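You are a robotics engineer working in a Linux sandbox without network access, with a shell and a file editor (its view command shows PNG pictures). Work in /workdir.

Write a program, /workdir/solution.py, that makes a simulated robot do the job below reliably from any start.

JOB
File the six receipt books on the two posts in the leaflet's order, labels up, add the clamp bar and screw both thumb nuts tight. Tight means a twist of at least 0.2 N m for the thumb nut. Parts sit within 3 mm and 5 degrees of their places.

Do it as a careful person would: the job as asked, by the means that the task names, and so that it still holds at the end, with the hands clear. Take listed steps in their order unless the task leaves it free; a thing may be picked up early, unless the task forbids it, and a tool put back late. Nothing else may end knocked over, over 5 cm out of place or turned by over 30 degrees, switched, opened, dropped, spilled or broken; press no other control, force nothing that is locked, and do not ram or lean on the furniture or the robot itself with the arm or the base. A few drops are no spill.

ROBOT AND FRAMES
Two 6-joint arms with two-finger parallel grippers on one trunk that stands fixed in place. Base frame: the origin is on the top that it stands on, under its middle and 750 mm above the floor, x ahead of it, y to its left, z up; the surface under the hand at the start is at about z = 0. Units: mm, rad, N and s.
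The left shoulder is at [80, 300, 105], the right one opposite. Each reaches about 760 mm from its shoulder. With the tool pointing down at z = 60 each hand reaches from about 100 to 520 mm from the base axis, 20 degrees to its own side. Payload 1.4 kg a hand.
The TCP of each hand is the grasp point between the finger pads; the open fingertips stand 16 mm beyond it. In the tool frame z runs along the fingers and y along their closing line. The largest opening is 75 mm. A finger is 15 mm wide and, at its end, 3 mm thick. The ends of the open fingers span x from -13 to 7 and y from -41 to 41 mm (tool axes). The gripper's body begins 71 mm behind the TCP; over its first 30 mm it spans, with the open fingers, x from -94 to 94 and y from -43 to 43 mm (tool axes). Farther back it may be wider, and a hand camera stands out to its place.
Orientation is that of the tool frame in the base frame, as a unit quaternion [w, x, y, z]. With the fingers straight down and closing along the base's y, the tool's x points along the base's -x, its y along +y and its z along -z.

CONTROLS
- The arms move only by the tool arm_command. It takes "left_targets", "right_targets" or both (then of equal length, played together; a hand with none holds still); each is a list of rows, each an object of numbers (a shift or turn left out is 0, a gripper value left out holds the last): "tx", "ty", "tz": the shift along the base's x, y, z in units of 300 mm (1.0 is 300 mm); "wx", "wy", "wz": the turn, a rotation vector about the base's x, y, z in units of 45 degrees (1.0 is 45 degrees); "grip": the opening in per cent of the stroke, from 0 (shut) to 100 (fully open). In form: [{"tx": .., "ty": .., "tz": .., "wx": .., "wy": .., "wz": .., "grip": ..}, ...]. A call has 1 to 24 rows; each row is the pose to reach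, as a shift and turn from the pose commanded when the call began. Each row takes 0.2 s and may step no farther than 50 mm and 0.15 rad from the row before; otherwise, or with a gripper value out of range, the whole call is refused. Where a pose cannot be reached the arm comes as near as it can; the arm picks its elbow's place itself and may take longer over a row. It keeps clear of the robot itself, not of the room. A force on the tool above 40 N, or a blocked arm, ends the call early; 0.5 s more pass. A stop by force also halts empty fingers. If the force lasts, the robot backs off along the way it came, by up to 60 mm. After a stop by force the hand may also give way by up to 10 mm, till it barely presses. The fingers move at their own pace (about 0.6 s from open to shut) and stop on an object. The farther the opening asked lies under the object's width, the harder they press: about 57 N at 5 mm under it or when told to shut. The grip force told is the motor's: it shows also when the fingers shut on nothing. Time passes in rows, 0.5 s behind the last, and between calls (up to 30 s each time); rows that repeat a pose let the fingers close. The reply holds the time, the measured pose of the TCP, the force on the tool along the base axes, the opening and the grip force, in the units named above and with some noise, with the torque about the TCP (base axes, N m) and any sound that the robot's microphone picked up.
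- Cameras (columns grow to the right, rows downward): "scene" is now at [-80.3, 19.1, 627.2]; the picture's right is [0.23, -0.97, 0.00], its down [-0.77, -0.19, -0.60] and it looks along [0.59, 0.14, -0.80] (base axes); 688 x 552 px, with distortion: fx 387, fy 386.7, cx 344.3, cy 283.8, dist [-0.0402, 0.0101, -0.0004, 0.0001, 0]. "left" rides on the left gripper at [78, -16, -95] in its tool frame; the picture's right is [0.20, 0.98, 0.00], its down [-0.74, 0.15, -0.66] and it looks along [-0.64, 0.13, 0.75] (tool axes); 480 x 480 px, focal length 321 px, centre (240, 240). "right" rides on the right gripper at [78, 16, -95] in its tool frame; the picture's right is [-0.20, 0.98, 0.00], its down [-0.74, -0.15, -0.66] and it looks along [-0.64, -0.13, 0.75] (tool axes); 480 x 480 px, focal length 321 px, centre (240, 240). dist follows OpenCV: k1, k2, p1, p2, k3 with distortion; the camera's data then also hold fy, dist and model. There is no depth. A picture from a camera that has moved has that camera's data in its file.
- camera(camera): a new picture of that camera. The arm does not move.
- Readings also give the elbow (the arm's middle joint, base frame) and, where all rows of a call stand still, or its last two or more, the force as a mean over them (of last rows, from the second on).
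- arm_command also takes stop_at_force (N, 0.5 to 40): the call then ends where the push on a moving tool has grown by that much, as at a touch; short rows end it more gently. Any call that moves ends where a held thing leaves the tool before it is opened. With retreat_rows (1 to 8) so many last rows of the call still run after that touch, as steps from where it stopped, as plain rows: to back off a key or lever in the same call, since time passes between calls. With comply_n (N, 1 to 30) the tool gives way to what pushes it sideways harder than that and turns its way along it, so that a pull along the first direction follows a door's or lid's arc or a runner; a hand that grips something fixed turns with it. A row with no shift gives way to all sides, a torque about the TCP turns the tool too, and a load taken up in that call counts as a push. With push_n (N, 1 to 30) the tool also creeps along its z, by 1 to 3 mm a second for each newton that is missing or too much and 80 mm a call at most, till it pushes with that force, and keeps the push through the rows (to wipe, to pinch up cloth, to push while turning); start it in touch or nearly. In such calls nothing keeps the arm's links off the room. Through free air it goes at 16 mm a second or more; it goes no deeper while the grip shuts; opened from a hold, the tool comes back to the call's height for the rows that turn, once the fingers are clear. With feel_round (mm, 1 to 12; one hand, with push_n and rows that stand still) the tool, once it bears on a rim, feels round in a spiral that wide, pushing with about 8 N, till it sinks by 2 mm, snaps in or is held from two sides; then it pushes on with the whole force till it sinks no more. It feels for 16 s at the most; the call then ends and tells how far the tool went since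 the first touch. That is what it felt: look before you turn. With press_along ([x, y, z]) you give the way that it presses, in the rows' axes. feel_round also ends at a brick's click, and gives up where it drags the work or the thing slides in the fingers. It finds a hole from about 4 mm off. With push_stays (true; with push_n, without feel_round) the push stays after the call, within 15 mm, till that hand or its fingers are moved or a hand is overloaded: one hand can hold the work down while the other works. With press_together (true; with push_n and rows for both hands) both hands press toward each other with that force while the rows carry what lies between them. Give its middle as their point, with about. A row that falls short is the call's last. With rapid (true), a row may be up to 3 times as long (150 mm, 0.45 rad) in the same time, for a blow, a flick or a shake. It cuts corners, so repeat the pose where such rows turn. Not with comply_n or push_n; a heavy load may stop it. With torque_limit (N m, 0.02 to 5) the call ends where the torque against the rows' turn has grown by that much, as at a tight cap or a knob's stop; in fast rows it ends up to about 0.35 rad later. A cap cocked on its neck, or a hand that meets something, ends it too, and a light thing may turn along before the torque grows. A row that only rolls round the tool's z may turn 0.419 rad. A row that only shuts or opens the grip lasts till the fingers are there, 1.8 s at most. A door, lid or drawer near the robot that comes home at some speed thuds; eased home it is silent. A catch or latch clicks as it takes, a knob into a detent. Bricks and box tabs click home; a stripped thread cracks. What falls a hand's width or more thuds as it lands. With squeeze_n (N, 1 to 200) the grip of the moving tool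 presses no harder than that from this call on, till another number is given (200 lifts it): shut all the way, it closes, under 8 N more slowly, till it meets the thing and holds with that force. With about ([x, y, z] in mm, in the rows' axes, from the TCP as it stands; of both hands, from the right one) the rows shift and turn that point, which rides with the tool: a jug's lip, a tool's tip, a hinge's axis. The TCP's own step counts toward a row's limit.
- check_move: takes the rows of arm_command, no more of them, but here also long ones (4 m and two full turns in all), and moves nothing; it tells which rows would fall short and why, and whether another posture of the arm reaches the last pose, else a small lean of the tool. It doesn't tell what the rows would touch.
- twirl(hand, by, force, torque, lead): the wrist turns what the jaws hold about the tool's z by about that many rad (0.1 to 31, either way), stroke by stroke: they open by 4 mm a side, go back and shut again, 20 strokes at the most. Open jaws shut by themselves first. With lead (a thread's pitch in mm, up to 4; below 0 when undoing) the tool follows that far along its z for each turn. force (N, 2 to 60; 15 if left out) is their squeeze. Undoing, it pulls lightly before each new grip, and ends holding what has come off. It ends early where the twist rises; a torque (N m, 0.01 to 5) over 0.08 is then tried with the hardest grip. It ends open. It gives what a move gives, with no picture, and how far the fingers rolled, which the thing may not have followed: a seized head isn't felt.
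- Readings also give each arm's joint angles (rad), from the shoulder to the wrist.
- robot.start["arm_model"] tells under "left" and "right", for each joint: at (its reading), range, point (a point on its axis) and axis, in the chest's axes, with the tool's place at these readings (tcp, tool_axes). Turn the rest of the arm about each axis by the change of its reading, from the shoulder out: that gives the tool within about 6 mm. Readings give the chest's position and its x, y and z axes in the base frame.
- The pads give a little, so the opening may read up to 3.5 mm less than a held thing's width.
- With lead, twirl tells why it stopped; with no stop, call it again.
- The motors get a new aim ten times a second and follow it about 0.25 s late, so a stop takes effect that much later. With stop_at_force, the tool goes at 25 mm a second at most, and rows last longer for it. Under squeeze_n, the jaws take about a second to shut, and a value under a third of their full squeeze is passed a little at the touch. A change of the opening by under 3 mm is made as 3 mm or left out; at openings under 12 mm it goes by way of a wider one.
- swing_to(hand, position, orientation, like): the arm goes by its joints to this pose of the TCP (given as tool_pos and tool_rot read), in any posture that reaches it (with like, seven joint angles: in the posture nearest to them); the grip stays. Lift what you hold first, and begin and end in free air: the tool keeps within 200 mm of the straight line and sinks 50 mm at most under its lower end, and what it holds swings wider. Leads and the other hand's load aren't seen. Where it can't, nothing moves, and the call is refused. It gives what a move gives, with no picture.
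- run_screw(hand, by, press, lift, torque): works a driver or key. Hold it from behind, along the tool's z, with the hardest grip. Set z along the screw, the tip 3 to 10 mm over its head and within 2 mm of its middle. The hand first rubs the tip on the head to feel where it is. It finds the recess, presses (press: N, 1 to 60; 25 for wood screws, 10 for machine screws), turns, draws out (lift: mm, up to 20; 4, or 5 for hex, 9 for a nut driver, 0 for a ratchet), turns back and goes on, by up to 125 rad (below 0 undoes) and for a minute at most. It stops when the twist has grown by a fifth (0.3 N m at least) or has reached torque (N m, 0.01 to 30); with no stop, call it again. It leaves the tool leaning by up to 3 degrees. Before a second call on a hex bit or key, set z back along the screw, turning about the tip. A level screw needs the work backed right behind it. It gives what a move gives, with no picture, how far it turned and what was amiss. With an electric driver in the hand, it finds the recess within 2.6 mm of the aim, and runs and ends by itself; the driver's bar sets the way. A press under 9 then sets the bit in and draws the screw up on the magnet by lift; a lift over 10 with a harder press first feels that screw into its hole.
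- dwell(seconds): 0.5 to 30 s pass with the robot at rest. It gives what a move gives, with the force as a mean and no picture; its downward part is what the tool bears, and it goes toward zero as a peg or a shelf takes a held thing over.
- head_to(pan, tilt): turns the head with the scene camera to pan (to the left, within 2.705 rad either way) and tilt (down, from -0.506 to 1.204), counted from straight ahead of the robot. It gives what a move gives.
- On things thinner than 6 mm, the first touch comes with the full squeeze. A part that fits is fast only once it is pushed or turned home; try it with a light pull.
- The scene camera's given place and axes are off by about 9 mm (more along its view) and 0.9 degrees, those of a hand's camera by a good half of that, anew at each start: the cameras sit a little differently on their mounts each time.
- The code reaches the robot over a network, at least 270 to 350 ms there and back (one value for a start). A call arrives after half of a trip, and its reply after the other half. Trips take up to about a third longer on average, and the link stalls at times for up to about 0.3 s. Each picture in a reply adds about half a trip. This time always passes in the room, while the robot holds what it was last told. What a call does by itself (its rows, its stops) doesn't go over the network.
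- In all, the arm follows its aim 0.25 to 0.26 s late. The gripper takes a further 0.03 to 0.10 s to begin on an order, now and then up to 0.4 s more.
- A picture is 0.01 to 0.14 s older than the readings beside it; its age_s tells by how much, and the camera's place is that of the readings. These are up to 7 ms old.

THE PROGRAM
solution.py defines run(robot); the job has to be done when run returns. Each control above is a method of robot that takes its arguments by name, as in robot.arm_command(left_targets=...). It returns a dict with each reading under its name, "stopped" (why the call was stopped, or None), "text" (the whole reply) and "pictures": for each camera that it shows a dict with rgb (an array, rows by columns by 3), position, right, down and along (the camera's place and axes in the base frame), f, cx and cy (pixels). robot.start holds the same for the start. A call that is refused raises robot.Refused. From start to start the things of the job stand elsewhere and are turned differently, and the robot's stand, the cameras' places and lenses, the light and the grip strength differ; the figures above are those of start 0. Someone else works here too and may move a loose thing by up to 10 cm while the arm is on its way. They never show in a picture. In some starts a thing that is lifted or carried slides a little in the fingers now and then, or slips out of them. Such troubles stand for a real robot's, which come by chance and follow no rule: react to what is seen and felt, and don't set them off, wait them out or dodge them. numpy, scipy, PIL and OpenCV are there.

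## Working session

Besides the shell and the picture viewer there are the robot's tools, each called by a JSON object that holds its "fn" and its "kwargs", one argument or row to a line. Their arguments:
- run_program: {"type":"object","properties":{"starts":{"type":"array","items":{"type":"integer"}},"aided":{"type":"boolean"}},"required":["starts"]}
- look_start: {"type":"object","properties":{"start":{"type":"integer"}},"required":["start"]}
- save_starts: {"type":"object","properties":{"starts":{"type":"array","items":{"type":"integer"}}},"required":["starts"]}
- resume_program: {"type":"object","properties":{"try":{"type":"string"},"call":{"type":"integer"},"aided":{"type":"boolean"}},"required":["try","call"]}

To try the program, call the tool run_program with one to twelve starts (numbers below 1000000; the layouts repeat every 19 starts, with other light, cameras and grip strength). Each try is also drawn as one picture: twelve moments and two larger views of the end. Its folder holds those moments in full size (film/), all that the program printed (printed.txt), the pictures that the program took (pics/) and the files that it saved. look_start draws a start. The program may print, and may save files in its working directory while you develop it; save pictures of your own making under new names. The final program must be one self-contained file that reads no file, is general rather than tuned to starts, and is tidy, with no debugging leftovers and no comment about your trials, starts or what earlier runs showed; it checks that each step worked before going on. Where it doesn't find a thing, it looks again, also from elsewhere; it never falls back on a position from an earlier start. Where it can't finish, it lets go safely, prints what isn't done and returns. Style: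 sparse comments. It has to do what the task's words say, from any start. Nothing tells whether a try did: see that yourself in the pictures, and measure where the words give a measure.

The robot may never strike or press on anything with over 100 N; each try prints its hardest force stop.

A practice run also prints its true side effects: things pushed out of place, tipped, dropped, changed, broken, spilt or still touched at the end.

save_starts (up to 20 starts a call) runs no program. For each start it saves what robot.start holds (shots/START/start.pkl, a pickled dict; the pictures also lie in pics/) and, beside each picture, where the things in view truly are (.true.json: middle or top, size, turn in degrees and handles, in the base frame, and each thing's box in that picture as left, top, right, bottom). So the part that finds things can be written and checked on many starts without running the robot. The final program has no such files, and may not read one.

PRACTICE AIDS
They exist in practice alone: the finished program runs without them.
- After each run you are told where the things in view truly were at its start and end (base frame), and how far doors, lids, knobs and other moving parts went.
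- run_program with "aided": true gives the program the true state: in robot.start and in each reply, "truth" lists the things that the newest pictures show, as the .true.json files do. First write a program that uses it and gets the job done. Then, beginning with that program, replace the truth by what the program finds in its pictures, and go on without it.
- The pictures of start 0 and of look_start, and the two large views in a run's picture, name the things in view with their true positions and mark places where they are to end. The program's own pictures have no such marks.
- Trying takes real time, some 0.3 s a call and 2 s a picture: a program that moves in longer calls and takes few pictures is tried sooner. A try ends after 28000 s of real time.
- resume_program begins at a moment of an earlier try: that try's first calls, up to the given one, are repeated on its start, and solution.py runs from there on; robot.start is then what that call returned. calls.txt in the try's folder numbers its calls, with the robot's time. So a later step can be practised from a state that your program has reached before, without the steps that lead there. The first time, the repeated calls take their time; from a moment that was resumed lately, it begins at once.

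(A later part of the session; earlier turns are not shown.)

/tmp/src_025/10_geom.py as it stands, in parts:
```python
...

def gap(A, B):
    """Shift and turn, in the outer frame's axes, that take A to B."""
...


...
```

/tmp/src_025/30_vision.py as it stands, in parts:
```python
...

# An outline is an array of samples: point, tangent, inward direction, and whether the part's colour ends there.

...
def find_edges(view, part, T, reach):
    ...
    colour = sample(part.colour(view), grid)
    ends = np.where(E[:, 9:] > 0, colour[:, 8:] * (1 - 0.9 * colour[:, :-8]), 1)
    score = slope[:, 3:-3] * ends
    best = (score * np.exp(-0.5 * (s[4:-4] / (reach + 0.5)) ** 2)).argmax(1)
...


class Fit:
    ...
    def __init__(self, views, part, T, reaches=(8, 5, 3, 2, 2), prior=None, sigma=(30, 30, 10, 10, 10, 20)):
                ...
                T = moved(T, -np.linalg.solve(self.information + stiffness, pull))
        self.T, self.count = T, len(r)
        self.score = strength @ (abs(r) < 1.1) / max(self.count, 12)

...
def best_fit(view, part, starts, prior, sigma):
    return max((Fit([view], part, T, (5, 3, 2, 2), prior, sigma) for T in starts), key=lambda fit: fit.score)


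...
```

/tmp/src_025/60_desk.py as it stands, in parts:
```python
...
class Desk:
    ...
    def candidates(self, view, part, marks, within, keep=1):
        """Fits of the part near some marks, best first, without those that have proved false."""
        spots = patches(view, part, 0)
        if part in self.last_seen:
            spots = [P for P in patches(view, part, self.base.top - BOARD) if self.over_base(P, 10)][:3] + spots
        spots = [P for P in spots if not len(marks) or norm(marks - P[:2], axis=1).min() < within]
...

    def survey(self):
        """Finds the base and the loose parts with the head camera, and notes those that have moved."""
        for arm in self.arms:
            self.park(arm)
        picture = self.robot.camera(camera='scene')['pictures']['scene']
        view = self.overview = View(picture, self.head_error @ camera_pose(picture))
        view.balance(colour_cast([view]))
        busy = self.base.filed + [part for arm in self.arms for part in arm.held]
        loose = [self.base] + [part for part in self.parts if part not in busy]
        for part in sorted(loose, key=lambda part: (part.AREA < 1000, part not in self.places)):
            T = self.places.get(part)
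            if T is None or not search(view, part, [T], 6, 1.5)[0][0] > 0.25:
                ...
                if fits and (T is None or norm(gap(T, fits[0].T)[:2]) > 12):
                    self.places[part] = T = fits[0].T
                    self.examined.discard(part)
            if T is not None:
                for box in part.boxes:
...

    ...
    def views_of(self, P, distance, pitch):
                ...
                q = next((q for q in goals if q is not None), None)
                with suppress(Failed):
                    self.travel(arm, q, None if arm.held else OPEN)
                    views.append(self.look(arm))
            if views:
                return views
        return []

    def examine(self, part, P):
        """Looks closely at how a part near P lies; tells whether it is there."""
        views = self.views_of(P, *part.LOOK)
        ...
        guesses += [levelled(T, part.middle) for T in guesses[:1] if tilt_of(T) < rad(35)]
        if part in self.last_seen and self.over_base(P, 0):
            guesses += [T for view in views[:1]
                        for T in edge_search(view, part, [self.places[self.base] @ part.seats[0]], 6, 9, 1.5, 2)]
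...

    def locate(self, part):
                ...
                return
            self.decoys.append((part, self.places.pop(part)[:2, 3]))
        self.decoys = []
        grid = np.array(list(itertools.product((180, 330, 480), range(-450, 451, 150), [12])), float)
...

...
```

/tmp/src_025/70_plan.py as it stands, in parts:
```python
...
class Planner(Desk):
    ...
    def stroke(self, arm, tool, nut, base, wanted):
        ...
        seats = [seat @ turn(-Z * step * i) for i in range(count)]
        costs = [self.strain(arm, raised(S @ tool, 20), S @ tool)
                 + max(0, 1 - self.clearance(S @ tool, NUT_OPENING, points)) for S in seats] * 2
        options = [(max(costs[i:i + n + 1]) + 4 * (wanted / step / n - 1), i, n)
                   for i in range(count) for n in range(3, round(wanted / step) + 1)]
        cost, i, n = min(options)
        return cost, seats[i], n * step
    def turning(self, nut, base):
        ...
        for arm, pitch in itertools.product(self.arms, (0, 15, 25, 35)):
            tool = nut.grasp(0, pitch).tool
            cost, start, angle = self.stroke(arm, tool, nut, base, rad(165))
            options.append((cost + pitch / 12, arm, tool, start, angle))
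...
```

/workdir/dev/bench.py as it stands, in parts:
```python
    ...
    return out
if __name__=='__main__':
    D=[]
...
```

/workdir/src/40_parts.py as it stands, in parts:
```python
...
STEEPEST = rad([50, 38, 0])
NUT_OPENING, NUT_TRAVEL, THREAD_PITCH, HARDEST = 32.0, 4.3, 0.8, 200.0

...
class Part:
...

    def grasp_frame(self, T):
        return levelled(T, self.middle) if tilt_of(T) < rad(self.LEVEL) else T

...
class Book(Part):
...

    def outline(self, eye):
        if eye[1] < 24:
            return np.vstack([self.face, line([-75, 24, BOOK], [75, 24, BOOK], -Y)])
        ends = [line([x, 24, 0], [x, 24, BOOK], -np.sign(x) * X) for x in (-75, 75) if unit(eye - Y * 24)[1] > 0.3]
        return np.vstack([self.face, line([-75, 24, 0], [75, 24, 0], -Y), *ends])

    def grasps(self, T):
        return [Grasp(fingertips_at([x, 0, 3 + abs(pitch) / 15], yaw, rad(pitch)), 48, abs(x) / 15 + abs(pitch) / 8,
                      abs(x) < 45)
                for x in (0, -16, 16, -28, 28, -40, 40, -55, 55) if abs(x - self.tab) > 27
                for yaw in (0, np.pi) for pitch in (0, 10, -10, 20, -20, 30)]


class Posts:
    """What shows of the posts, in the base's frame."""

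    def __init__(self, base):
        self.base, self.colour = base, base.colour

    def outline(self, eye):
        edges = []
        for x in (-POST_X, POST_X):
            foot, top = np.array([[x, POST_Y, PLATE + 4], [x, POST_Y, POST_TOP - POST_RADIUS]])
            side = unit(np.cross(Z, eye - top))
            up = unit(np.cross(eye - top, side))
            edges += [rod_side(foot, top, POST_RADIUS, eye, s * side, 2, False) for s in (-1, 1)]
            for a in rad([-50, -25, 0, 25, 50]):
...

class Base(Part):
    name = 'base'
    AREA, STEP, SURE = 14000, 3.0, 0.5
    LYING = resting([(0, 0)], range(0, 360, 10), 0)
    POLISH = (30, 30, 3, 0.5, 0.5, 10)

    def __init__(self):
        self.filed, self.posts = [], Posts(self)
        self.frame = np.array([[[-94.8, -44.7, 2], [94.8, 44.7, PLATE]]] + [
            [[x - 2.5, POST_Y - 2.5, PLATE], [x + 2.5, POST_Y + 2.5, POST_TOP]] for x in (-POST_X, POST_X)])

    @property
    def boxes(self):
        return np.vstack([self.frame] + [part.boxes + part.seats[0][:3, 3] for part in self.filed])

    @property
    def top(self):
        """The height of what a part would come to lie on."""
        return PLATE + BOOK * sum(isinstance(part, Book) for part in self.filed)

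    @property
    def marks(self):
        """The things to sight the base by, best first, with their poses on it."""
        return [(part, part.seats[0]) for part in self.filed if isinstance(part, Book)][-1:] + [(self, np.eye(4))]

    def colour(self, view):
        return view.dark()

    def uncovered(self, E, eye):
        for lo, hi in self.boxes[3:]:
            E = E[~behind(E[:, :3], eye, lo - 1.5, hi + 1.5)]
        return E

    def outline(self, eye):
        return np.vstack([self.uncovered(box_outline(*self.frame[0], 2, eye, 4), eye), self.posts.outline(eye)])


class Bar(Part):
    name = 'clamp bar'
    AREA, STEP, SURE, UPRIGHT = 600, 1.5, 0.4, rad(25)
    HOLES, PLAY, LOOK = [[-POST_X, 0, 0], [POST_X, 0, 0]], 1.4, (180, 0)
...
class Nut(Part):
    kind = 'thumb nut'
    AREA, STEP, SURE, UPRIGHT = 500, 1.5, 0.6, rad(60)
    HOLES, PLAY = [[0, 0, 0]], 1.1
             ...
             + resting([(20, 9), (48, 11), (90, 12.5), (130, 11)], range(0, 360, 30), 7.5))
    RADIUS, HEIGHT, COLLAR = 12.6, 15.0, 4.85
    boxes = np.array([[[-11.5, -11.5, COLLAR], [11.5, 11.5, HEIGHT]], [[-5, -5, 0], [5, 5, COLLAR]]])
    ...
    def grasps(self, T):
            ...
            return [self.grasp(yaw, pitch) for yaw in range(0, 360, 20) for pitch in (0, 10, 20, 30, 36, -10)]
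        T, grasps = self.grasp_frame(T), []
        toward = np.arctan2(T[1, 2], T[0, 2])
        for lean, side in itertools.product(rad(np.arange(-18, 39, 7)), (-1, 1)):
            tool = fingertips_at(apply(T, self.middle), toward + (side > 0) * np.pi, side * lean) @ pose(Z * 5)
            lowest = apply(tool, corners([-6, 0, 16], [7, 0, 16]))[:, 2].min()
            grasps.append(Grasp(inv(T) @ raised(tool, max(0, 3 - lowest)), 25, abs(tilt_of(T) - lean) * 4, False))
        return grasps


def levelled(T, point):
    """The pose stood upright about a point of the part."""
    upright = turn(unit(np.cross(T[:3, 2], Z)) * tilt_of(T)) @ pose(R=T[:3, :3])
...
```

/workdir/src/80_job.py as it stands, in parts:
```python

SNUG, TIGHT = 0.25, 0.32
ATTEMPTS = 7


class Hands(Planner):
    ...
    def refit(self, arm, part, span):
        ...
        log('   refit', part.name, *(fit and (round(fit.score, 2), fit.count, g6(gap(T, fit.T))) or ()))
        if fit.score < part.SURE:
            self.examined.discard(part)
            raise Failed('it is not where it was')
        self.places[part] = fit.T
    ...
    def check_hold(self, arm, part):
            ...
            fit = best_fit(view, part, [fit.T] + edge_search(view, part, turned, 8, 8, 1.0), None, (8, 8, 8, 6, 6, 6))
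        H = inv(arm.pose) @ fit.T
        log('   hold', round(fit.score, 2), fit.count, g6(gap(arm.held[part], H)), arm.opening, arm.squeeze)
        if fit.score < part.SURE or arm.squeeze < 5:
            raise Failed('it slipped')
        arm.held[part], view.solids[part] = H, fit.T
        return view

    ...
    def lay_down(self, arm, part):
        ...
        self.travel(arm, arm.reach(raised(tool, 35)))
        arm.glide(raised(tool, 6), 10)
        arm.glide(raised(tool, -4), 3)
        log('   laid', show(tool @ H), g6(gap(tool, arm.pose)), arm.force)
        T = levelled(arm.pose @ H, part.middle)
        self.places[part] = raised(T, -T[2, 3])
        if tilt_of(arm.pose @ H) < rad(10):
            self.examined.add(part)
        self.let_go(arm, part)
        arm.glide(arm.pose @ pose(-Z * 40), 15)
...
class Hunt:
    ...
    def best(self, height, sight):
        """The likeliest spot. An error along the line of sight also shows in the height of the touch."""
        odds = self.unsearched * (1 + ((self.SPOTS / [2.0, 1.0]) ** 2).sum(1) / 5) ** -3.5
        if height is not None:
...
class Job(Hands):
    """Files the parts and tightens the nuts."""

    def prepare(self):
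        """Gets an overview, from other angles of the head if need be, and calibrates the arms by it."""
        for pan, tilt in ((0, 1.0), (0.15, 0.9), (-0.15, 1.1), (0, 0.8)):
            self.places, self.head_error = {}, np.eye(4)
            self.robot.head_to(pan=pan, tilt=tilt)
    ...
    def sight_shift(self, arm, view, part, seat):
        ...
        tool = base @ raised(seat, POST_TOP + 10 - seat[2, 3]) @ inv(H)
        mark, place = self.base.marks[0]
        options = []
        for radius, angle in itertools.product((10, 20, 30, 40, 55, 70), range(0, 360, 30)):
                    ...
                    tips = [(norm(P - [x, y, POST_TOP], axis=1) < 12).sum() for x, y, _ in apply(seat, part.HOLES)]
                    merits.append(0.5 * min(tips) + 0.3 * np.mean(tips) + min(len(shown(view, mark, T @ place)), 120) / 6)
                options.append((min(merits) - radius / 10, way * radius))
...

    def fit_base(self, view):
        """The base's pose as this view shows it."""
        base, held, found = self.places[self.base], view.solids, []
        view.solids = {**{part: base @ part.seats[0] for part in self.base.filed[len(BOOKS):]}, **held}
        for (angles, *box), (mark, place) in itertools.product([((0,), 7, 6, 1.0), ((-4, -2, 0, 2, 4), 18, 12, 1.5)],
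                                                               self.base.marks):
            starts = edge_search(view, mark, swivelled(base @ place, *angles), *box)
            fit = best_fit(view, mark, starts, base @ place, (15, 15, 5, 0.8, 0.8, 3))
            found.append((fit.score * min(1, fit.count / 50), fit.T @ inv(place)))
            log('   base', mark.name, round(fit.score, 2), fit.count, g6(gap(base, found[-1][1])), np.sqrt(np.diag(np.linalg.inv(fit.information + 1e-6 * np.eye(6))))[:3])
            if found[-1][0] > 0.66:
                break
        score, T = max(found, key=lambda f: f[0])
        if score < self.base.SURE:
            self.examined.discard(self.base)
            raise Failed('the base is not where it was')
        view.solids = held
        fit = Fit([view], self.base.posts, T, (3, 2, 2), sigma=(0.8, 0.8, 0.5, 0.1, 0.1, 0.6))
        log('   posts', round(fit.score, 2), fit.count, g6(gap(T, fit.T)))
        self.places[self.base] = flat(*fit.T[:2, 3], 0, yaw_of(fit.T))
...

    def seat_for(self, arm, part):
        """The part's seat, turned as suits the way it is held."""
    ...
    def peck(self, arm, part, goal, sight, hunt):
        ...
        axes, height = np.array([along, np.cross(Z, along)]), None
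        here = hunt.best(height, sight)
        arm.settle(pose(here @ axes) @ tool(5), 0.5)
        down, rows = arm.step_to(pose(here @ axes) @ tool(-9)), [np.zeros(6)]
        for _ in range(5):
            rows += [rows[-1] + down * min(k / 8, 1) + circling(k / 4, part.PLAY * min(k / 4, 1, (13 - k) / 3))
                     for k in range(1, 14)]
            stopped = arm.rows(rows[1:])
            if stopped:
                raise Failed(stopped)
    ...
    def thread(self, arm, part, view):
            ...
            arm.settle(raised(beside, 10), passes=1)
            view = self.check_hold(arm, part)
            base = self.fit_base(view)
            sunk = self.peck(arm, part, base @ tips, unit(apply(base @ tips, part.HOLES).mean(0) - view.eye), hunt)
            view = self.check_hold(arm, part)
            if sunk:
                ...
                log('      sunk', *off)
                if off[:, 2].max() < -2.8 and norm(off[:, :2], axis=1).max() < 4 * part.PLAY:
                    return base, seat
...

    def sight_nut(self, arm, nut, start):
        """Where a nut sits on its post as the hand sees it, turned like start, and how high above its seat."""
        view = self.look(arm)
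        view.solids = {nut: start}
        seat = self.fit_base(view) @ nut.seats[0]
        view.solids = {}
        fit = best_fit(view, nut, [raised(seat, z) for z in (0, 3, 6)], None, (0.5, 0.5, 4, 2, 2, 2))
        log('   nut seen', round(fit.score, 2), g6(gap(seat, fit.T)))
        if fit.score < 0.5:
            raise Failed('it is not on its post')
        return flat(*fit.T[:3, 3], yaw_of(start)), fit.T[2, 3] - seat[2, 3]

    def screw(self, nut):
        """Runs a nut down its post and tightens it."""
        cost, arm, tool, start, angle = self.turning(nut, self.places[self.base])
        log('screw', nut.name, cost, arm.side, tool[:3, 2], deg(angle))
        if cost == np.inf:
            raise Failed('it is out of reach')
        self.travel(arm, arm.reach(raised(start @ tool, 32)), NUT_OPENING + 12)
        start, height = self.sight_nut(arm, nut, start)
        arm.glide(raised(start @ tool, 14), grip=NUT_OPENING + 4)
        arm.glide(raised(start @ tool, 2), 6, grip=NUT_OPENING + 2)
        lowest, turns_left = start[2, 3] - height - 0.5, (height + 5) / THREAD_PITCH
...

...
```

View /workdir/pics/a.png

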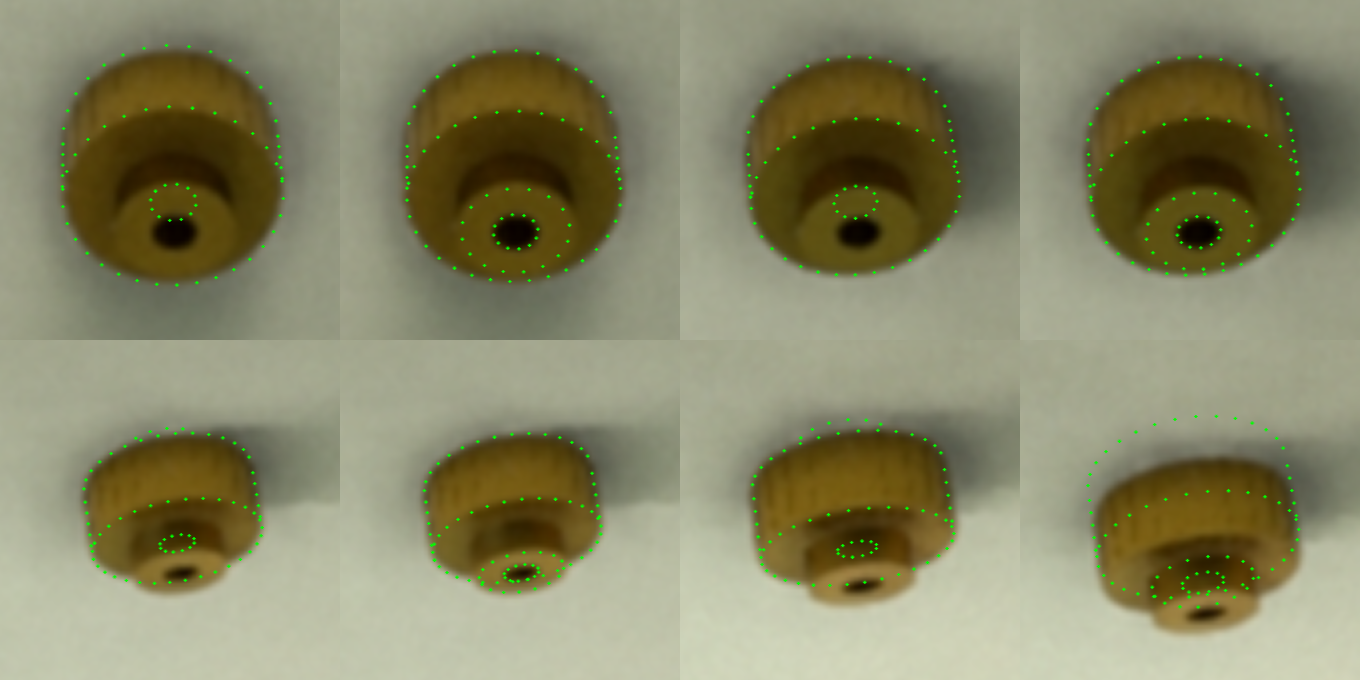

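```bash
cd /workdir && python3 - <<'EOF'
import re
p='src/40_parts.py'; s=open(p).read()
a=s.index("    def outline(self, eye):\n        edges, side = [], np.cross(Z, eye)")
b=s.index("    def grasp_frame(self, T):\n        \"\"\"A tipped nut's")
s=s[:a]+'''    def outline(self, eye):
        def drum(low, high, radius):
            edges = []
            for z, facing in ((high, eye[2] > high), (low, eye[2] < low)):
                E = ring([0, 0, z], radius, False, int(2.6 * radius))
                wall = ((E[:, :3] - eye) * E[:, 6:9]).sum(1) > 0
                E[:, 9] = wall != facing
                edges.append(E[wall | facing])
            if norm(eye[:2]) > 2 * radius:
                edges += [rod_side(Z * low, Z * high, radius, eye, s * np.cross(Z, eye), 2) for s in (-1, 1)]
            return np.vstack(edges)

        def hidden(E, z, radius):
            share = (z - E[:, 2:3]) / (eye[2] - E[:, 2:3] + 1e-9)
            return (share[:, 0] > 0) & (norm((E[:, :3] + (eye - E[:, :3]) * share)[:, :2], axis=1) < radius + 0.4)

        head, collar = drum(self.COLLAR, self.HEIGHT, self.RADIUS), drum(0, self.COLLAR, self.NECK)
        collar[:, 9] = 0
        if eye[2] < self.COLLAR:
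            head = head[~hidden(head, 0, self.NECK)]
        else:
            collar = collar[~hidden(collar, self.COLLAR, self.RADIUS) & (collar[:, 2] < self.COLLAR)]
        hole = ring([0, 0, self.HEIGHT if eye[2] > 0 else 0], 2.5, True, 20, False)
        return np.vstack([head, collar, hole[:20 * (abs(unit(eye - Z * 7.5)[2]) > 0.2)]])

'''+s[b:]
s=s.replace("RADIUS, HEIGHT, COLLAR = 12.6, 15.0, 4.85","RADIUS, HEIGHT, COLLAR, NECK = 12.6, 15.0, 4.85, 6.9")
open(p,'w').write(s)
EOF
cat > /tmp/v32.py <<'EOF'
exec(open('/workdir/dev/views.py').read())
job,V=views('025_start196','state_323.pkl',430)
V=[v for v in V if v.i+1 in (438,440,442,444)]
nut=job.nuts[1]
for neck in (6.3,6.6,6.9,7.2,7.5):
    Nut.NECK=neck
    print(neck,[round(Fit([v],nut,pose([218.5,-100.3,16],rot(X*np.pi)),(5,3,2,2),sigma=(5,5,4,3,3,3)).score,2) for v in V],[round(Fit([v],nut,pose([218.5,-100.3,-3]),(5,3,2,2),sigma=(5,5,4,3,3,3)).score,2) for v in V])
Nut.NECK=6.9; ims=[]
for v in V:
    for T in (pose([218.5,-100.3,-3]),pose([218.5,-100.3,16],rot(X*np.pi))):
        f=Fit([v],nut,T,(5,3,2,2),sigma=(5,5,4,3,3,3))
        im=draw(v,nut,f.T,S=4); u,w=(v.project(apply(f.T,nut.middle))*4).astype(int); ims.append(im[w-170:w+170,u-170:u+170])
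tile(ims,4)
EOF
python3 /tmp/v32.py
```

```text
6.3 [np.float32(0.71), np.float32(0.68), np.float32(0.88), np.float32(0.88)] [np.float32(0.76), np.float32(0.74), np.float32(0.7), np.float32(0.58)]
6.6 [np.float32(0.79), np.float32(0.8), np.float32(0.9), np.float32(0.92)] [np.float32(0.76), np.float32(0.74), np.float32(0.69), np.float32(0.57)]
6.9 [np.float32(0.8), np.float32(0.8), np.float32(0.9), np.float32(0.93)] [np.float32(0.76), np.float32(0.74), np.float32(0.66), np.float32(0.59)]
7.2 [np.float32(0.8), np.float32(0.82), np.float32(0.9), np.float32(0.92)] [np.float32(0.76), np.float32(0.74), np.float32(0.69), np.float32(0.59)]
7.5 [np.float32(0.79), np.float32(0.79), np.float32(0.89), np.float32(0.86)] [np.float32(0.76), np.float32(0.74), np.float32(0.67), np.float32(0.61)]
```

View /workdir/pics/a.png

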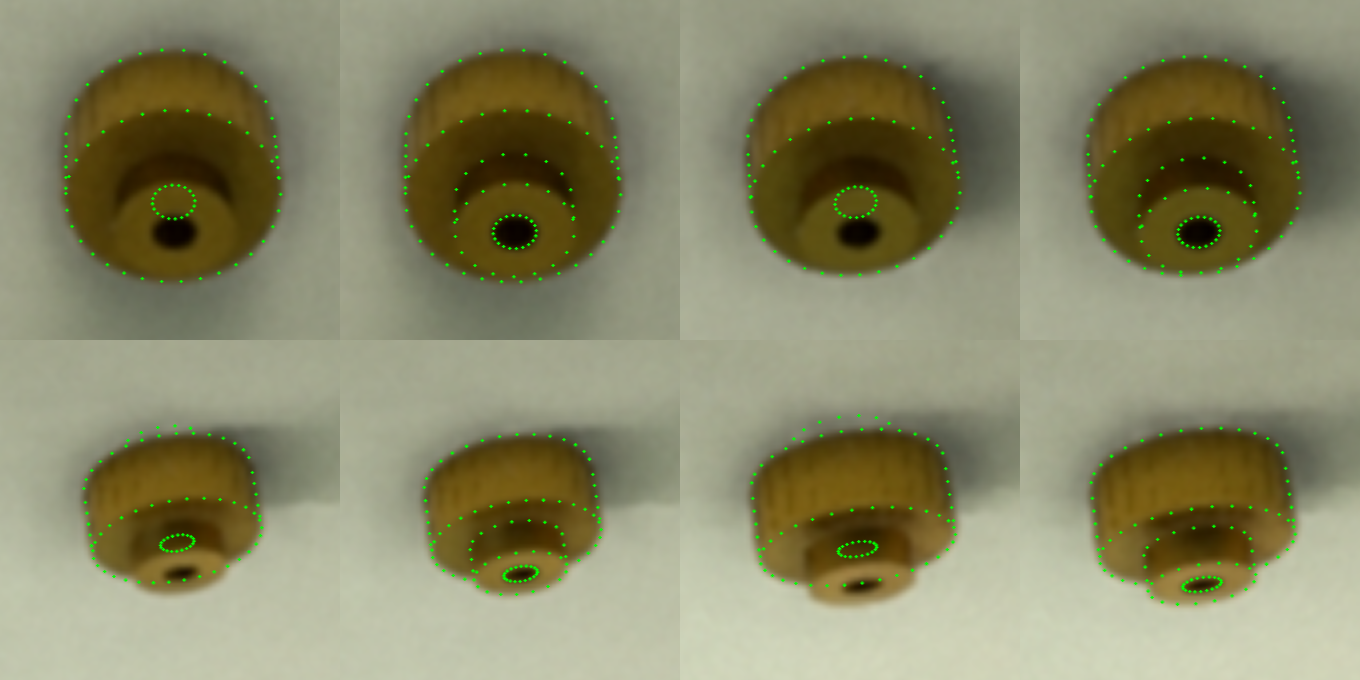

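```bash
cd /workdir && python3 - <<'EOF'
def sub(p, *pairs):
    s=open(p).read()
    for a,b in pairs:
        assert s.count(a)==1,(p,a,s.count(a))
        s=s.replace(a,b)
    open(p,'w').write(s)
def between(p,a,b,new):
    s=open(p).read(); i=s.index(a); j=s.index(b,i); open(p,'w').write(s[:i]+new+s[j:])

sub('src/30_vision.py',
("# An outline is an array of samples: point, tangent, inward direction, and whether the part's colour ends there.",
 "# An outline is an array of samples: point, tangent, inward direction, and what is known of the edge there:\n# 1 that the part's colour ends, -1 that it gets darker outward, 0 nothing."),
("""    ends = np.where(E[:, 9:] > 0, colour[:, 8:] * (1 - 0.9 * colour[:, :-8]), 1)
""","""    darkens = (profile[:, 6:-2] - profile[:, 2:-6]).sum(2) > 0
    ends = np.where(E[:, 9:] > 0, colour[:, 8:] * (1 - 0.9 * colour[:, :-8]), darkens | (E[:, 9:] == 0))
"""),
("""        self.T, self.count = T, len(r)
""","""        self.T, self.count, self.oddness = T, len(r), gap(prior, T) @ stiffness @ gap(prior, T)
"""),
("""    return max((Fit([view], part, T, (5, 3, 2, 2), prior, sigma) for T in starts), key=lambda fit: fit.score)
""","""    fits = [Fit([view], part, T, (5, 3, 2, 2), prior, sigma) for T in starts]
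    return max(fits, key=lambda fit: fit.score - 0.01 * fit.oddness)
"""))

sub('src/40_parts.py',
("2.5, True, 20, False)","2.5, True, 20, -1)"),("4.85, 6.9","4.85, 7.0"),
("AREA, STEP, SURE, UPRIGHT = 500, 1.5, 0.6, rad(60)","AREA, STEP, SURE, UPRIGHT = 500, 1.5, 0.5, rad(60)"))
between('src/40_parts.py','class Base(Part):','class Bar(Part):','''class Base(Part):
    """The base with all that has been filed on it."""

    name = 'base'
    STEP, SURE, LOOK = 3.0, 0.45, (280, 0)
    LYING = resting([(0, 0)], range(0, 360, 10), 0)
    seats = [np.eye(4)]

    def __init__(self):
        self.filed, self.posts = [], Posts(self)
        self.frame = np.array([[[-94.8, -44.7, 2], [94.8, 44.7, PLATE]]] + [
            [[x - 2.5, POST_Y - 2.5, PLATE], [x + 2.5, POST_Y + 2.5, POST_TOP]] for x in (-POST_X, POST_X)])

    @property
    def boxes(self):
        return np.vstack([self.frame] + [part.boxes + part.seats[0][:3, 3] for part in self.filed])

    @property
    def books(self):
        return self.filed[:len(BOOKS)]

    @property
    def top(self):
        """The height of what a part would come to lie on."""
        return PLATE + BOOK * len(self.books)

    @property
    def AREA(self):
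        return Book.AREA if self.filed else 14000

    def colour(self, view):
        return self.books[-1].colour(view) if self.filed else view.dark()

    def uncovered(self, E, eye, first=0, margin=1.5):
        """The samples that the filed parts, from the first on, leave in sight."""
        for part in self.filed[first:]:
            for lo, hi in part.boxes + part.seats[0][:3, 3]:
                E = E[~behind(E[:, :3], eye, lo - margin, hi + margin)]
        return E

    def outline(self, eye):
        edges = [self.uncovered(box_outline(*self.frame[0], 2, eye, 4, not self.filed), eye), self.posts.outline(eye)]
        for i, part in enumerate(self.filed[:len(BOOKS) + 1]):
            at = part.seats[0][:3, 3]
            E = part.outline(eye - at) + np.r_[at, np.zeros(7)]
            E[:, 9] *= part is self.books[-1]
            edges.append(self.uncovered(E, eye, i + 1, 1))
        return np.vstack(edges)


''')
between('src/40_parts.py',"        T, grasps = self.grasp_frame(T), []\n","def levelled",'''        T, grasps = self.grasp_frame(T), []
        ways = [np.arctan2(T[1, 2], T[0, 2])] if tilt_of(T) < rad(165) else rad(np.arange(0, 360, 30))
        for way, lean, side in itertools.product(ways, rad(np.arange(-18, 39, 7)), (-1, 1)):
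            tool = fingertips_at(apply(T, self.middle), way + (side > 0) * np.pi, side * lean) @ pose(Z * 5)
            lowest = apply(tool, corners([-6, 0, 16], [7, 0, 16]))[:, 2].min()
            if tilt_of(T) - lean < rad(150):
                grasps.append(Grasp(inv(T) @ raised(tool, max(0, 3 - lowest)), 25, abs(tilt_of(T) - lean) * 4, False))
        return grasps


''')
sub('src/10_geom.py',("def gap(A, B):",'''def grounded(T):
    return flat(*T[:2, 3], 0, yaw_of(T))


def gap(A, B):'''))

sub('src/60_desk.py',
("""        spots = patches(view, part, 0)
        if part in self.last_seen:
""","""        spots = [P * [1, 1, 0] for P in patches(view, part, (self.base.top - PLATE) * (part is self.base))]
        if part in self.last_seen:
"""),
("""        if part in self.last_seen and self.over_base(P, 0):
""","""        if (part in self.last_seen or part is self.base) and self.over_base(P, 0):
"""),
("""            self.places[part] = T
            self.examined.add(part)
""","""            self.places[part] = grounded(T) if part is self.base else T
            self.examined.add(part)
"""),
("""            self.decoys.append((part, self.places.pop(part)[:2, 3]))
""","""            if part is self.base:
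                break
            self.decoys.append((part, self.places.pop(part)[:2, 3]))
"""))

sub('src/70_plan.py',
("""        costs = [self.strain(arm, raised(S @ tool, 20), S @ tool)
                 + max(0, 1 - self.clearance(S @ tool, NUT_OPENING, points)) for S in seats] * 2
        options = [(max(costs[i:i + n + 1]) + 4 * (wanted / step / n - 1), i, n)
""","""        costs = [self.strain(arm, raised(S @ tool, 20), S @ tool)
                 + max(0, 2 - self.clearance(S @ tool, 23, points)) for S in seats] * 2
        ends = [max(0, 5 - self.clearance(S @ tool, NUT_OPENING, points)) for S in seats] * 2
        options = [(max(costs[i:i + n + 1]) + 0.6 * ends[i] + 0.2 * ends[i + n] + 4 * (wanted / step / n - 1), i, n)
"""),
("""            tool = nut.grasp(0, pitch).tool
""","""            tool = raised(nut.grasp(0, pitch).tool @ pose(X * (1.5 - pitch / 10)), 1)
"""))
sub('src/40_parts.py',("HARDEST = 32.0,","HARDEST = 36.0,"))

J='src/80_job.py'
sub(J,
("""        if fit.score < part.SURE:
            self.examined.discard(part)
            raise Failed('it is not where it was')""","""        if fit.score < part.SURE:
            self.examined.discard(part)
            raise Failed('it is not where it was')"""),
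("""        H = inv(arm.pose) @ fit.T
        log('   hold', round(fit.score, 2), fit.count, g6(gap(arm.held[part], H)), arm.opening, arm.squeeze)
        if fit.score < part.SURE or arm.squeeze < 5:
            raise Failed('it slipped')
        arm.held[part], view.solids[part] = H, fit.T
""","""        seen = fit.T
        if isinstance(part, Nut):
            # So small a thing does not show how far away it is.
            sight = unit(apply(seen, part.middle) - view.eye)
            seen = pose(sight * (sight @ (apply(T, part.middle) - apply(seen, part.middle)))) @ seen
        log('   hold', round(fit.score, 2), fit.count, g6(gap(arm.held[part], inv(arm.pose) @ seen)), arm.opening, arm.squeeze, round(norm(gap(seen, fit.T)), 1))
        if fit.score < 0.8 * part.SURE or arm.squeeze < 5:
            raise Failed('it slipped')
        arm.held[part], view.solids[part] = inv(arm.pose) @ seen, seen
"""),
("""        arm.glide(raised(tool, 6), 10)
        arm.glide(raised(tool, -4), 3)
        log('   laid', show(tool @ H), g6(gap(tool, arm.pose)), arm.force)
        T = levelled(arm.pose @ H, part.middle)
        self.places[part] = raised(T, -T[2, 3])
        if tilt_of(arm.pose @ H) < rad(10):
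            self.examined.add(part)
""","""        with suppress(Failed):
            arm.glide(raised(tool, 6), 10)
            arm.glide(raised(tool, -4), 3)
            if tilt_of(arm.pose @ H) < rad(10) and not isinstance(part, Nut):
                self.examined.add(part)
        log('   laid', show(tool @ H), g6(gap(tool, arm.pose)), arm.force)
        T = levelled(arm.pose @ H, part.middle)
        self.places[part] = raised(T, -T[2, 3])
"""),
("""        for arm in self.arms:
            for part in list(arm.held):
                self.lay_down(arm, part)


class Hunt""","""        for arm in self.arms:
            for part in list(arm.held):
                with suppress(Failed):
                    self.check_hold(arm, part)
                self.lay_down(arm, part)
                self.examined.discard(part)


class Hunt"""),
("(self.SPOTS / [2.0, 1.0])","(self.SPOTS / [1.8, 1.2])"),
("""        mark, place = self.base.marks[0]
""",""),
("min(len(shown(view, mark, T @ place)), 120) / 6)","min(len(shown(view, self.base, T)), 200) / 10)"),
)
between(J,"    def fit_base(self, view):","    def seat_for",'''    def fit_base(self, view):
        """The base's pose as this view shows it."""
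        base, fits = self.places[self.base], []
        for angles, *box in (((0,), 7, 6, 1.0), ((-4, -2, 0, 2, 4), 18, 6, 1.5)):
            starts = edge_search(view, self.base, swivelled(base, *angles), *box)
            fits.append(best_fit(view, self.base, starts, base, (15, 15, 3, 0.4, 0.4, 3)))
            log('   base', round(fits[-1].score, 2), fits[-1].count, g6(gap(base, fits[-1].T)))
            if fits[-1].score > 0.65:
                break
        rough = max(fits, key=lambda fit: fit.score - 0.01 * fit.oddness)
        if rough.score < self.base.SURE or rough.count < 25:
            self.examined.discard(self.base)
            raise Failed('the base is not where it was')
        fit = Fit([view], self.base.posts, rough.T, (3, 2, 2), sigma=(0.8, 0.8, 0.5, 0.1, 0.1, 0.6))
        log('   posts', round(fit.score, 2), fit.count, g6(gap(rough.T, fit.T)))
        self.places[self.base] = grounded(fit.T)
        return fit.T

''')
sub(J,
("""            rows += [rows[-1] + down * min(k / 8, 1) + circling(k / 4, part.PLAY * min(k / 4, 1, (13 - k) / 3))
                     for k in range(1, 14)]
""","""            rows += [rows[-1] + down * min(k / 8, 1)
                     + (circling(k / 4, part.PLAY) + swivel * np.sin(k)) * min(k / 4, 1, (13 - k) / 3)
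                     for k in range(1, 14)]
"""),
("""        here = hunt.best(height, sight)
        arm.settle(pose(here @ axes) @ tool(5), 0.5)
""","""        lever = tool(0)[:3, 3] - apply(goal, part.HOLES).mean(0)
        swivel = np.r_[np.cross(Z, lever), Z] * rad(1.8) * (len(part.HOLES) > 1)
        here = hunt.best(height, sight)
        arm.settle(pose(here @ axes) @ tool(5), 0.5)
"""),
("""            view = self.check_hold(arm, part)
            if sunk:
                if isinstance(part, Nut):
""","""            deeper = 0 if isinstance(part, Nut) else 6
            if sunk and deeper:
                arm.glide(raised(arm.pose, -deeper - 3), 4)
            view = self.check_hold(arm, part)
            if sunk:
                if isinstance(part, Nut):
"""),
("off[:, 2].max() < -2.8 and","off[:, 2].max() < -2.8 - deeper and"),
)
between(J,"    def sight_nut(self, arm, nut, start):","    def stand_back",'''    def sight_nut(self, arm, nut, start):
        """Where a nut sits on its post as the hand sees it, turned like start, and how high above its seat."""
        view = self.look(arm)
        view.solids = {nut: start}
        seat = self.fit_base(view) @ nut.seats[0]
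        view.solids = {}
        fit = best_fit(view, nut, [raised(seat, z) for z in (0, 3, 6)], None, (0.5, 0.5, 4, 2, 2, 2))
        log('   nut seen', round(fit.score, 2), g6(gap(seat, fit.T)))
        if fit.score < 0.8 * nut.SURE:
            self.base.filed.remove(nut)
            raise Failed('it is not on its post')
        return flat(*fit.T[:3, 3], yaw_of(start)), fit.T[2, 3] - seat[2, 3]

    def twist(self, arm, start, tool, angle, sink, gently):
        """Takes hold of a nut from above, gives it one stroke and goes back over the bar's handle.

        Returns how far the hand turned, whether the torque stopped it, and how far the nut pulled it aside."""
        arm.settle(start @ tool, 1.3, 2)
        arm.grip(0, squeeze_n=HARDEST)
        if not 20 < arm.opening < 27:
            raise Failed('the fingers missed it')
        rows = self.arc(arm, start, tool, 0, angle, 0.05 if gently else 0.135)
        stopped = arm.rows([row - np.r_[Z, 0, 0, 0] * sink * (k + 1) / len(rows) for k, row in enumerate(rows)],
                           torque_limit=TIGHT if gently else SNUG)
        turned = angle / 2 - wrap(yaw_of(arm.pose @ inv(tool)) - yaw_of(start) + angle / 2)
        aside = gap(start @ turn(-Z * turned) @ tool, arm.pose)[:3]
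        log('      stroke', int(gently), round(deg(turned), 1), aside.round(1), arm.force, arm.reply[f'{arm.side}_ft_torque'], arm.opening, arm.squeeze, stopped and stopped[:70])
        if stopped and 'torque' not in stopped:
            raise Failed(stopped)
        hop = np.r_[Z, 0, 0, 0] * HOP
        back = self.arc(arm, start, tool, max(turned, 0.01), 0, 0.28)
        rows = [0 * hop, hop, hop, hop] + [hop + row for row in back]
        blocked = arm.rows(rows, [NUT_OPENING - 6] * 3 + [NUT_OPENING] * (len(rows) - 3), rapid=True)
        if blocked:
            raise Failed(blocked)
        return turned, bool(stopped), norm(aside[:2])

    def screw(self, nut):
        """Runs a nut down its post and tightens it."""
        cost, arm, tool, start, angle = self.turning(nut, self.places[self.base])
        log('screw', nut.name, cost, arm.side, tool[:3, 2], deg(angle))
        if cost == np.inf:
            raise Failed('it is out of reach')
        self.travel(arm, arm.reach(raised(start @ tool, 32)), NUT_OPENING + 8)
        gentle, stops, aside = 2 * (nut in self.tight), 0, np.inf
        turns_left = (NUT_TRAVEL + 4) / THREAD_PITCH
        while stops < 2:
            if turns_left < 0:
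                raise Failed('it does not get tight')
            if aside > 4.5:
                arm.glide(raised(start @ tool, 32), grip=NUT_OPENING + 8)
                start, height = self.sight_nut(arm, nut, start)
                lowest = start[2, 3] - height - 0.5
                arm.glide(raised(start @ tool, HOP), grip=NUT_OPENING)
            end = min(angle, 1.15) if gentle else angle
            sink = min(THREAD_PITCH * end / (2 * np.pi), start[2, 3] - lowest)
            turned, stopped, aside = self.twist(arm, start, tool, end, sink, gentle > 0)
            turns_left -= max(turned, 0.8) / (2 * np.pi)
            start = raised(start, -sink * turned / end)
            stops = stops + (turned < 0.8) if stopped and gentle else 0
            gentle = 2 if stopped else max(gentle - 1, 0)
        arm.glide(raised(start @ tool, 32), grip=NUT_OPENING + 8)
        if self.sight_nut(arm, nut, start)[1] > 2.5:
            raise Failed('it is stuck above the bar')
        self.tight.add(nut)

    def fit(self, part):
        """Does the step for one part, trying anew after mishaps."""
        for attempt in range(ATTEMPTS):
            try:
                if attempt:
                    self.recover()
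                self.locate(self.base)
                if part not in self.base.filed:
                    self.bring(part)
                    self.base.filed.append(part)
                if isinstance(part, Nut):
                    self.screw(part)
                return
            except Failed as failure:
                log('FAILED', part.name, failure)
                reason = failure
        self.tight.discard(part)
        raise Failed(f'{part.name}: {reason}')

    def undone(self):
        return [part.name for part in self.parts
                if part not in (self.tight if isinstance(part, Nut) else self.base.filed)]

''')
sub(J,("SNUG, TIGHT = 0.25, 0.32\n","SNUG, TIGHT = 0.25, 0.32\nHOP = 16.0\n"),
('''    """Files the parts and tightens the nuts."""
''','''    """Files the parts and tightens the nuts."""

    def __init__(self, robot):
        super().__init__(robot)
        self.tight = set()
'''),
("job.parts + job.nuts[:1]","job.parts + job.nuts"),
("', '.join(p.name for p in job.parts if p not in job.base.filed))","', '.join(job.undone()))"))
EOF
python3 /tmp/v32.py; cat > /tmp/b6.py <<'EOF'
exec(open('/tmp/b2.py').read().replace("if __name__=='__main__'","if 0"))
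D=[d for d in D if not (d['run'].endswith('193') and d['call']>400)]
S=[]
def log(*a):
    if a[0].strip()=='base': S.append((a[1],a[2],a[3][2]))
t=time.time(); evaluate(lambda job,v:job.fit_base(v)); print(time.time()-t,len(S),len(D),np.percentile(np.array(S),[0,5,25,50,75,95,100],axis=0))
EOF
python3 /tmp/b6.py | tail -14
```

```text
6.3 [np.float32(0.71), np.float32(0.68), np.float32(0.88), np.float32(0.89)] [np.float32(0.65), np.float32(0.62), np.float32(0.7), np.float32(0.57)]
6.6 [np.float32(0.79), np.float32(0.8), np.float32(0.9), np.float32(0.92)] [np.float32(0.65), np.float32(0.62), np.float32(0.7), np.float32(0.56)]
6.9 [np.float32(0.8), np.float32(0.8), np.float32(0.9), np.float32(0.93)] [np.float32(0.65), np.float32(0.62), np.float32(0.67), np.float32(0.57)]
7.2 [np.float32(0.8), np.float32(0.82), np.float32(0.9), np.float32(0.92)] [np.float32(0.65), np.float32(0.62), np.float32(0.68), np.float32(0.57)]
7.5 [np.float32(0.79), np.float32(0.79), np.float32(0.89), np.float32(0.86)] [np.float32(0.65), np.float32(0.62), np.float32(0.67), np.float32(0.59)]
   Jan    11 median [0.6  0.43 0.08] p85 [1.75 0.91 0.16] max [2.06 1.03 0.26] mean [-0.56 -0.02 -0.03]
   books  55 median [0.47 0.31 0.18] p85 [1.1  0.77 0.38] max [2.12 1.35 1.16] mean [ 0.06 -0.07 -0.07]
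   bar    11 median [1.03 0.28 0.15] p85 [1.86 0.69 0.5 ] max [2.32 0.92 1.  ] mean [ 0.55 -0.03  0.14]
   nuts   25 median [2.09 0.28 0.  ] p85 [3.44 0.52 0.  ] max [4.85 1.69 0.  ] mean [-1.07  0.11  0.  ]
16.82577657699585 103 102 [[  0.62 152.    -0.7 ]
 [  0.68 175.    -0.09]
 [  0.76 209.     1.  ]
 [  0.81 273.     1.6 ]
 [  0.86 345.5    2.2 ]
 [  0.91 498.3    3.29]
 [  0.94 543.     6.7 ]]
```

```bash
cd /workdir && grep -n -B3 -A2 "examine base\|base is not" runs/025*/debug.txt | cut -c1-170 | head -90
```

```text
runs/025_start193/debug.txt-211- 353  809.9    base base 1.0 18 [ 4.7  1.9 -6.4  0.1  0.1  0.2] [0.98 1.25 2.47]
runs/025_start193/debug.txt-212- 353  809.9    base June book 0.37 65 [ 2.8  2.3 -1.6 -0.2 -0.2 -0.3] [699.78 532.53 335.28]
runs/025_start193/debug.txt-213- 353  809.9    base base 0.82 22 [ 2.9  1.5 -3.3 -0.   0.7 -0.1] [0.75 1.16 2.21]
runs/025_start193/debug.txt:214: 353  809.9 FAILED first thumb nut the base is not where it was
runs/025_start193/debug.txt-215- 364  843.7    laid (220.0,-0.0,0.0) yaw 1.7 up [0. 0.] [ 0.6 -0.2  1.8  0.  -0.1  0.1] [-0.4 -0.9  4.6]
runs/025_start193/debug.txt:216: 372  863.2    examine base [363.48 142.33   9.  ] 
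runs/025_start193/debug.txt-217-        0.58 (325.0,154.2,0.8) yaw -19.9 up [-0.85  0.83] 
runs/025_start193/debug.txt-218-        0.52 (322.9,155.8,5.5) yaw 160.0 up [ 0.43 -5.56] 
--
runs/025_start199/debug.txt-233- 375  906.1       stroke 0 164.4 [ 0.4  0.2 -0.1] [ 5.6 -3.9  3.3] [0.05, 0.12, 0.09] 22.7 49.3 None
runs/025_start199/debug.txt-234- 381  925.8       stroke 0 160.5 [-5.5  1.8  1.3] [ 1.7  0.  -0.1] [0.11, -0.45, 0.12] 22.7 50.1 None
runs/025_start199/debug.txt-235- 386  940.1 FAILED first thumb nut the fingers missed it
runs/025_start199/debug.txt:236: 396  957.2    examine base [265.31 174.21   9.26] 
runs/025_start199/debug.txt-237-        0.57 (257.4,196.6,3.6) yaw 114.2 up [-3.99  2.6 ] 
runs/025_start199/debug.txt-238-        0.55 (254.2,201.2,-5.4) yaw -64.6 up [ 7.24 -2.53] 
--
runs/025_start199/debug.txt-259- 421 1008.7    hold 0.82 36 [-2.5 -0.   3.   1.5 -5.4 -0.1] 22.3 50.1
runs/025_start199/debug.txt-260- 421 1008.7    shift [-11.68 -16.24  -0.08]
runs/025_start199/debug.txt-261- 422 1011.7 FAILED first thumb nut stopped in row 2 (left hand): the held thing left the tool; the commanded pose is now the measured one
runs/025_start199/debug.txt:262: 431 1028.5    examine base [254.29 165.77  11.35] 
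runs/025_start199/debug.txt-263-        0.63 (248.4,193.3,-4.4) yaw -73.2 up [-0.05 -0.2 ] 
runs/025_start199/debug.txt-264-        0.49 (247.8,195.1,0.8) yaw 106.7 up [-4.22  0.01] 
--
runs/025_start199/debug.txt-277- 446 1058.7    hold 0.8 38 [-1.5 -0.3  2.   2.5 -5.6 -0.3] 22.7 50.2
runs/025_start199/debug.txt-278- 446 1058.7    shift [ 9.74 -2.28  0.  ]
runs/025_start199/debug.txt-279- 447 1062.3 FAILED first thumb nut stopped in row 6 (left hand): the held thing left the tool; the commanded pose is now the measured one
runs/025_start199/debug.txt:280: 456 1078.4    examine base [272.76 133.48   9.25] 
runs/025_start199/debug.txt-281-        0.65 (263.0,156.5,-3.9) yaw -61.3 up [0.06 0.73] 
runs/025_start199/debug.txt-282-        0.65 (258.6,163.9,-2.1) yaw -61.4 up [-0.86  0.79] 
--
runs/025_start199/debug.txt-306- 492 1162.4    hold 0.85 37 [-2.  -0.2  1.   1.7 -4.6 -0.3] 22.7 49.9
runs/025_start199/debug.txt-307- 492 1162.4    shift [ 8.55 -5.19  0.06]
runs/025_start199/debug.txt-308- 493 1165.6 FAILED first thumb nut stopped in row 7 (left hand): the held thing left the tool; the commanded pose is now the measured one
runs/025_start199/debug.txt:309: 502 1182.0    examine base [296.14 102.15   8.71] 
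runs/025_start199/debug.txt-310-        0.57 (287.2,114.1,6.2) yaw 126.9 up [-4.68  3.3 ] 
runs/025_start199/debug.txt-311-        0.56 (277.1,128.2,4.7) yaw -52.5 up [-4.55 -0.73] 
--
runs/025_start205/debug.txt-293- 568 1377.6       stroke 0 164.0 [-0.3  4.   0.7] [ 4.3 -3.2  2.4] [0.24, -0.25, 0.11] 22.7 58.2 None
runs/025_start205/debug.txt-294- 574 1395.1       stroke 0 87.7 [25.5 -6.3 -0.9] [-12.3   1.3   0.4] [0.7, 0.11, -0.02] 22.9 58.2 out of reach
runs/025_start205/debug.txt-295- 574 1395.1 FAILED second thumb nut out of reach
runs/025_start205/debug.txt:296: 584 1413.4    examine base [316.76 176.26   8.79] 
runs/025_start205/debug.txt-297-        0.43 (287.6,189.0,-3.5) yaw -23.9 up [-5.52  1.47] 
runs/025_start205/debug.txt-298-        0.39 (283.7,189.6,1.2) yaw -23.3 up [-1.17  1.82] 
```

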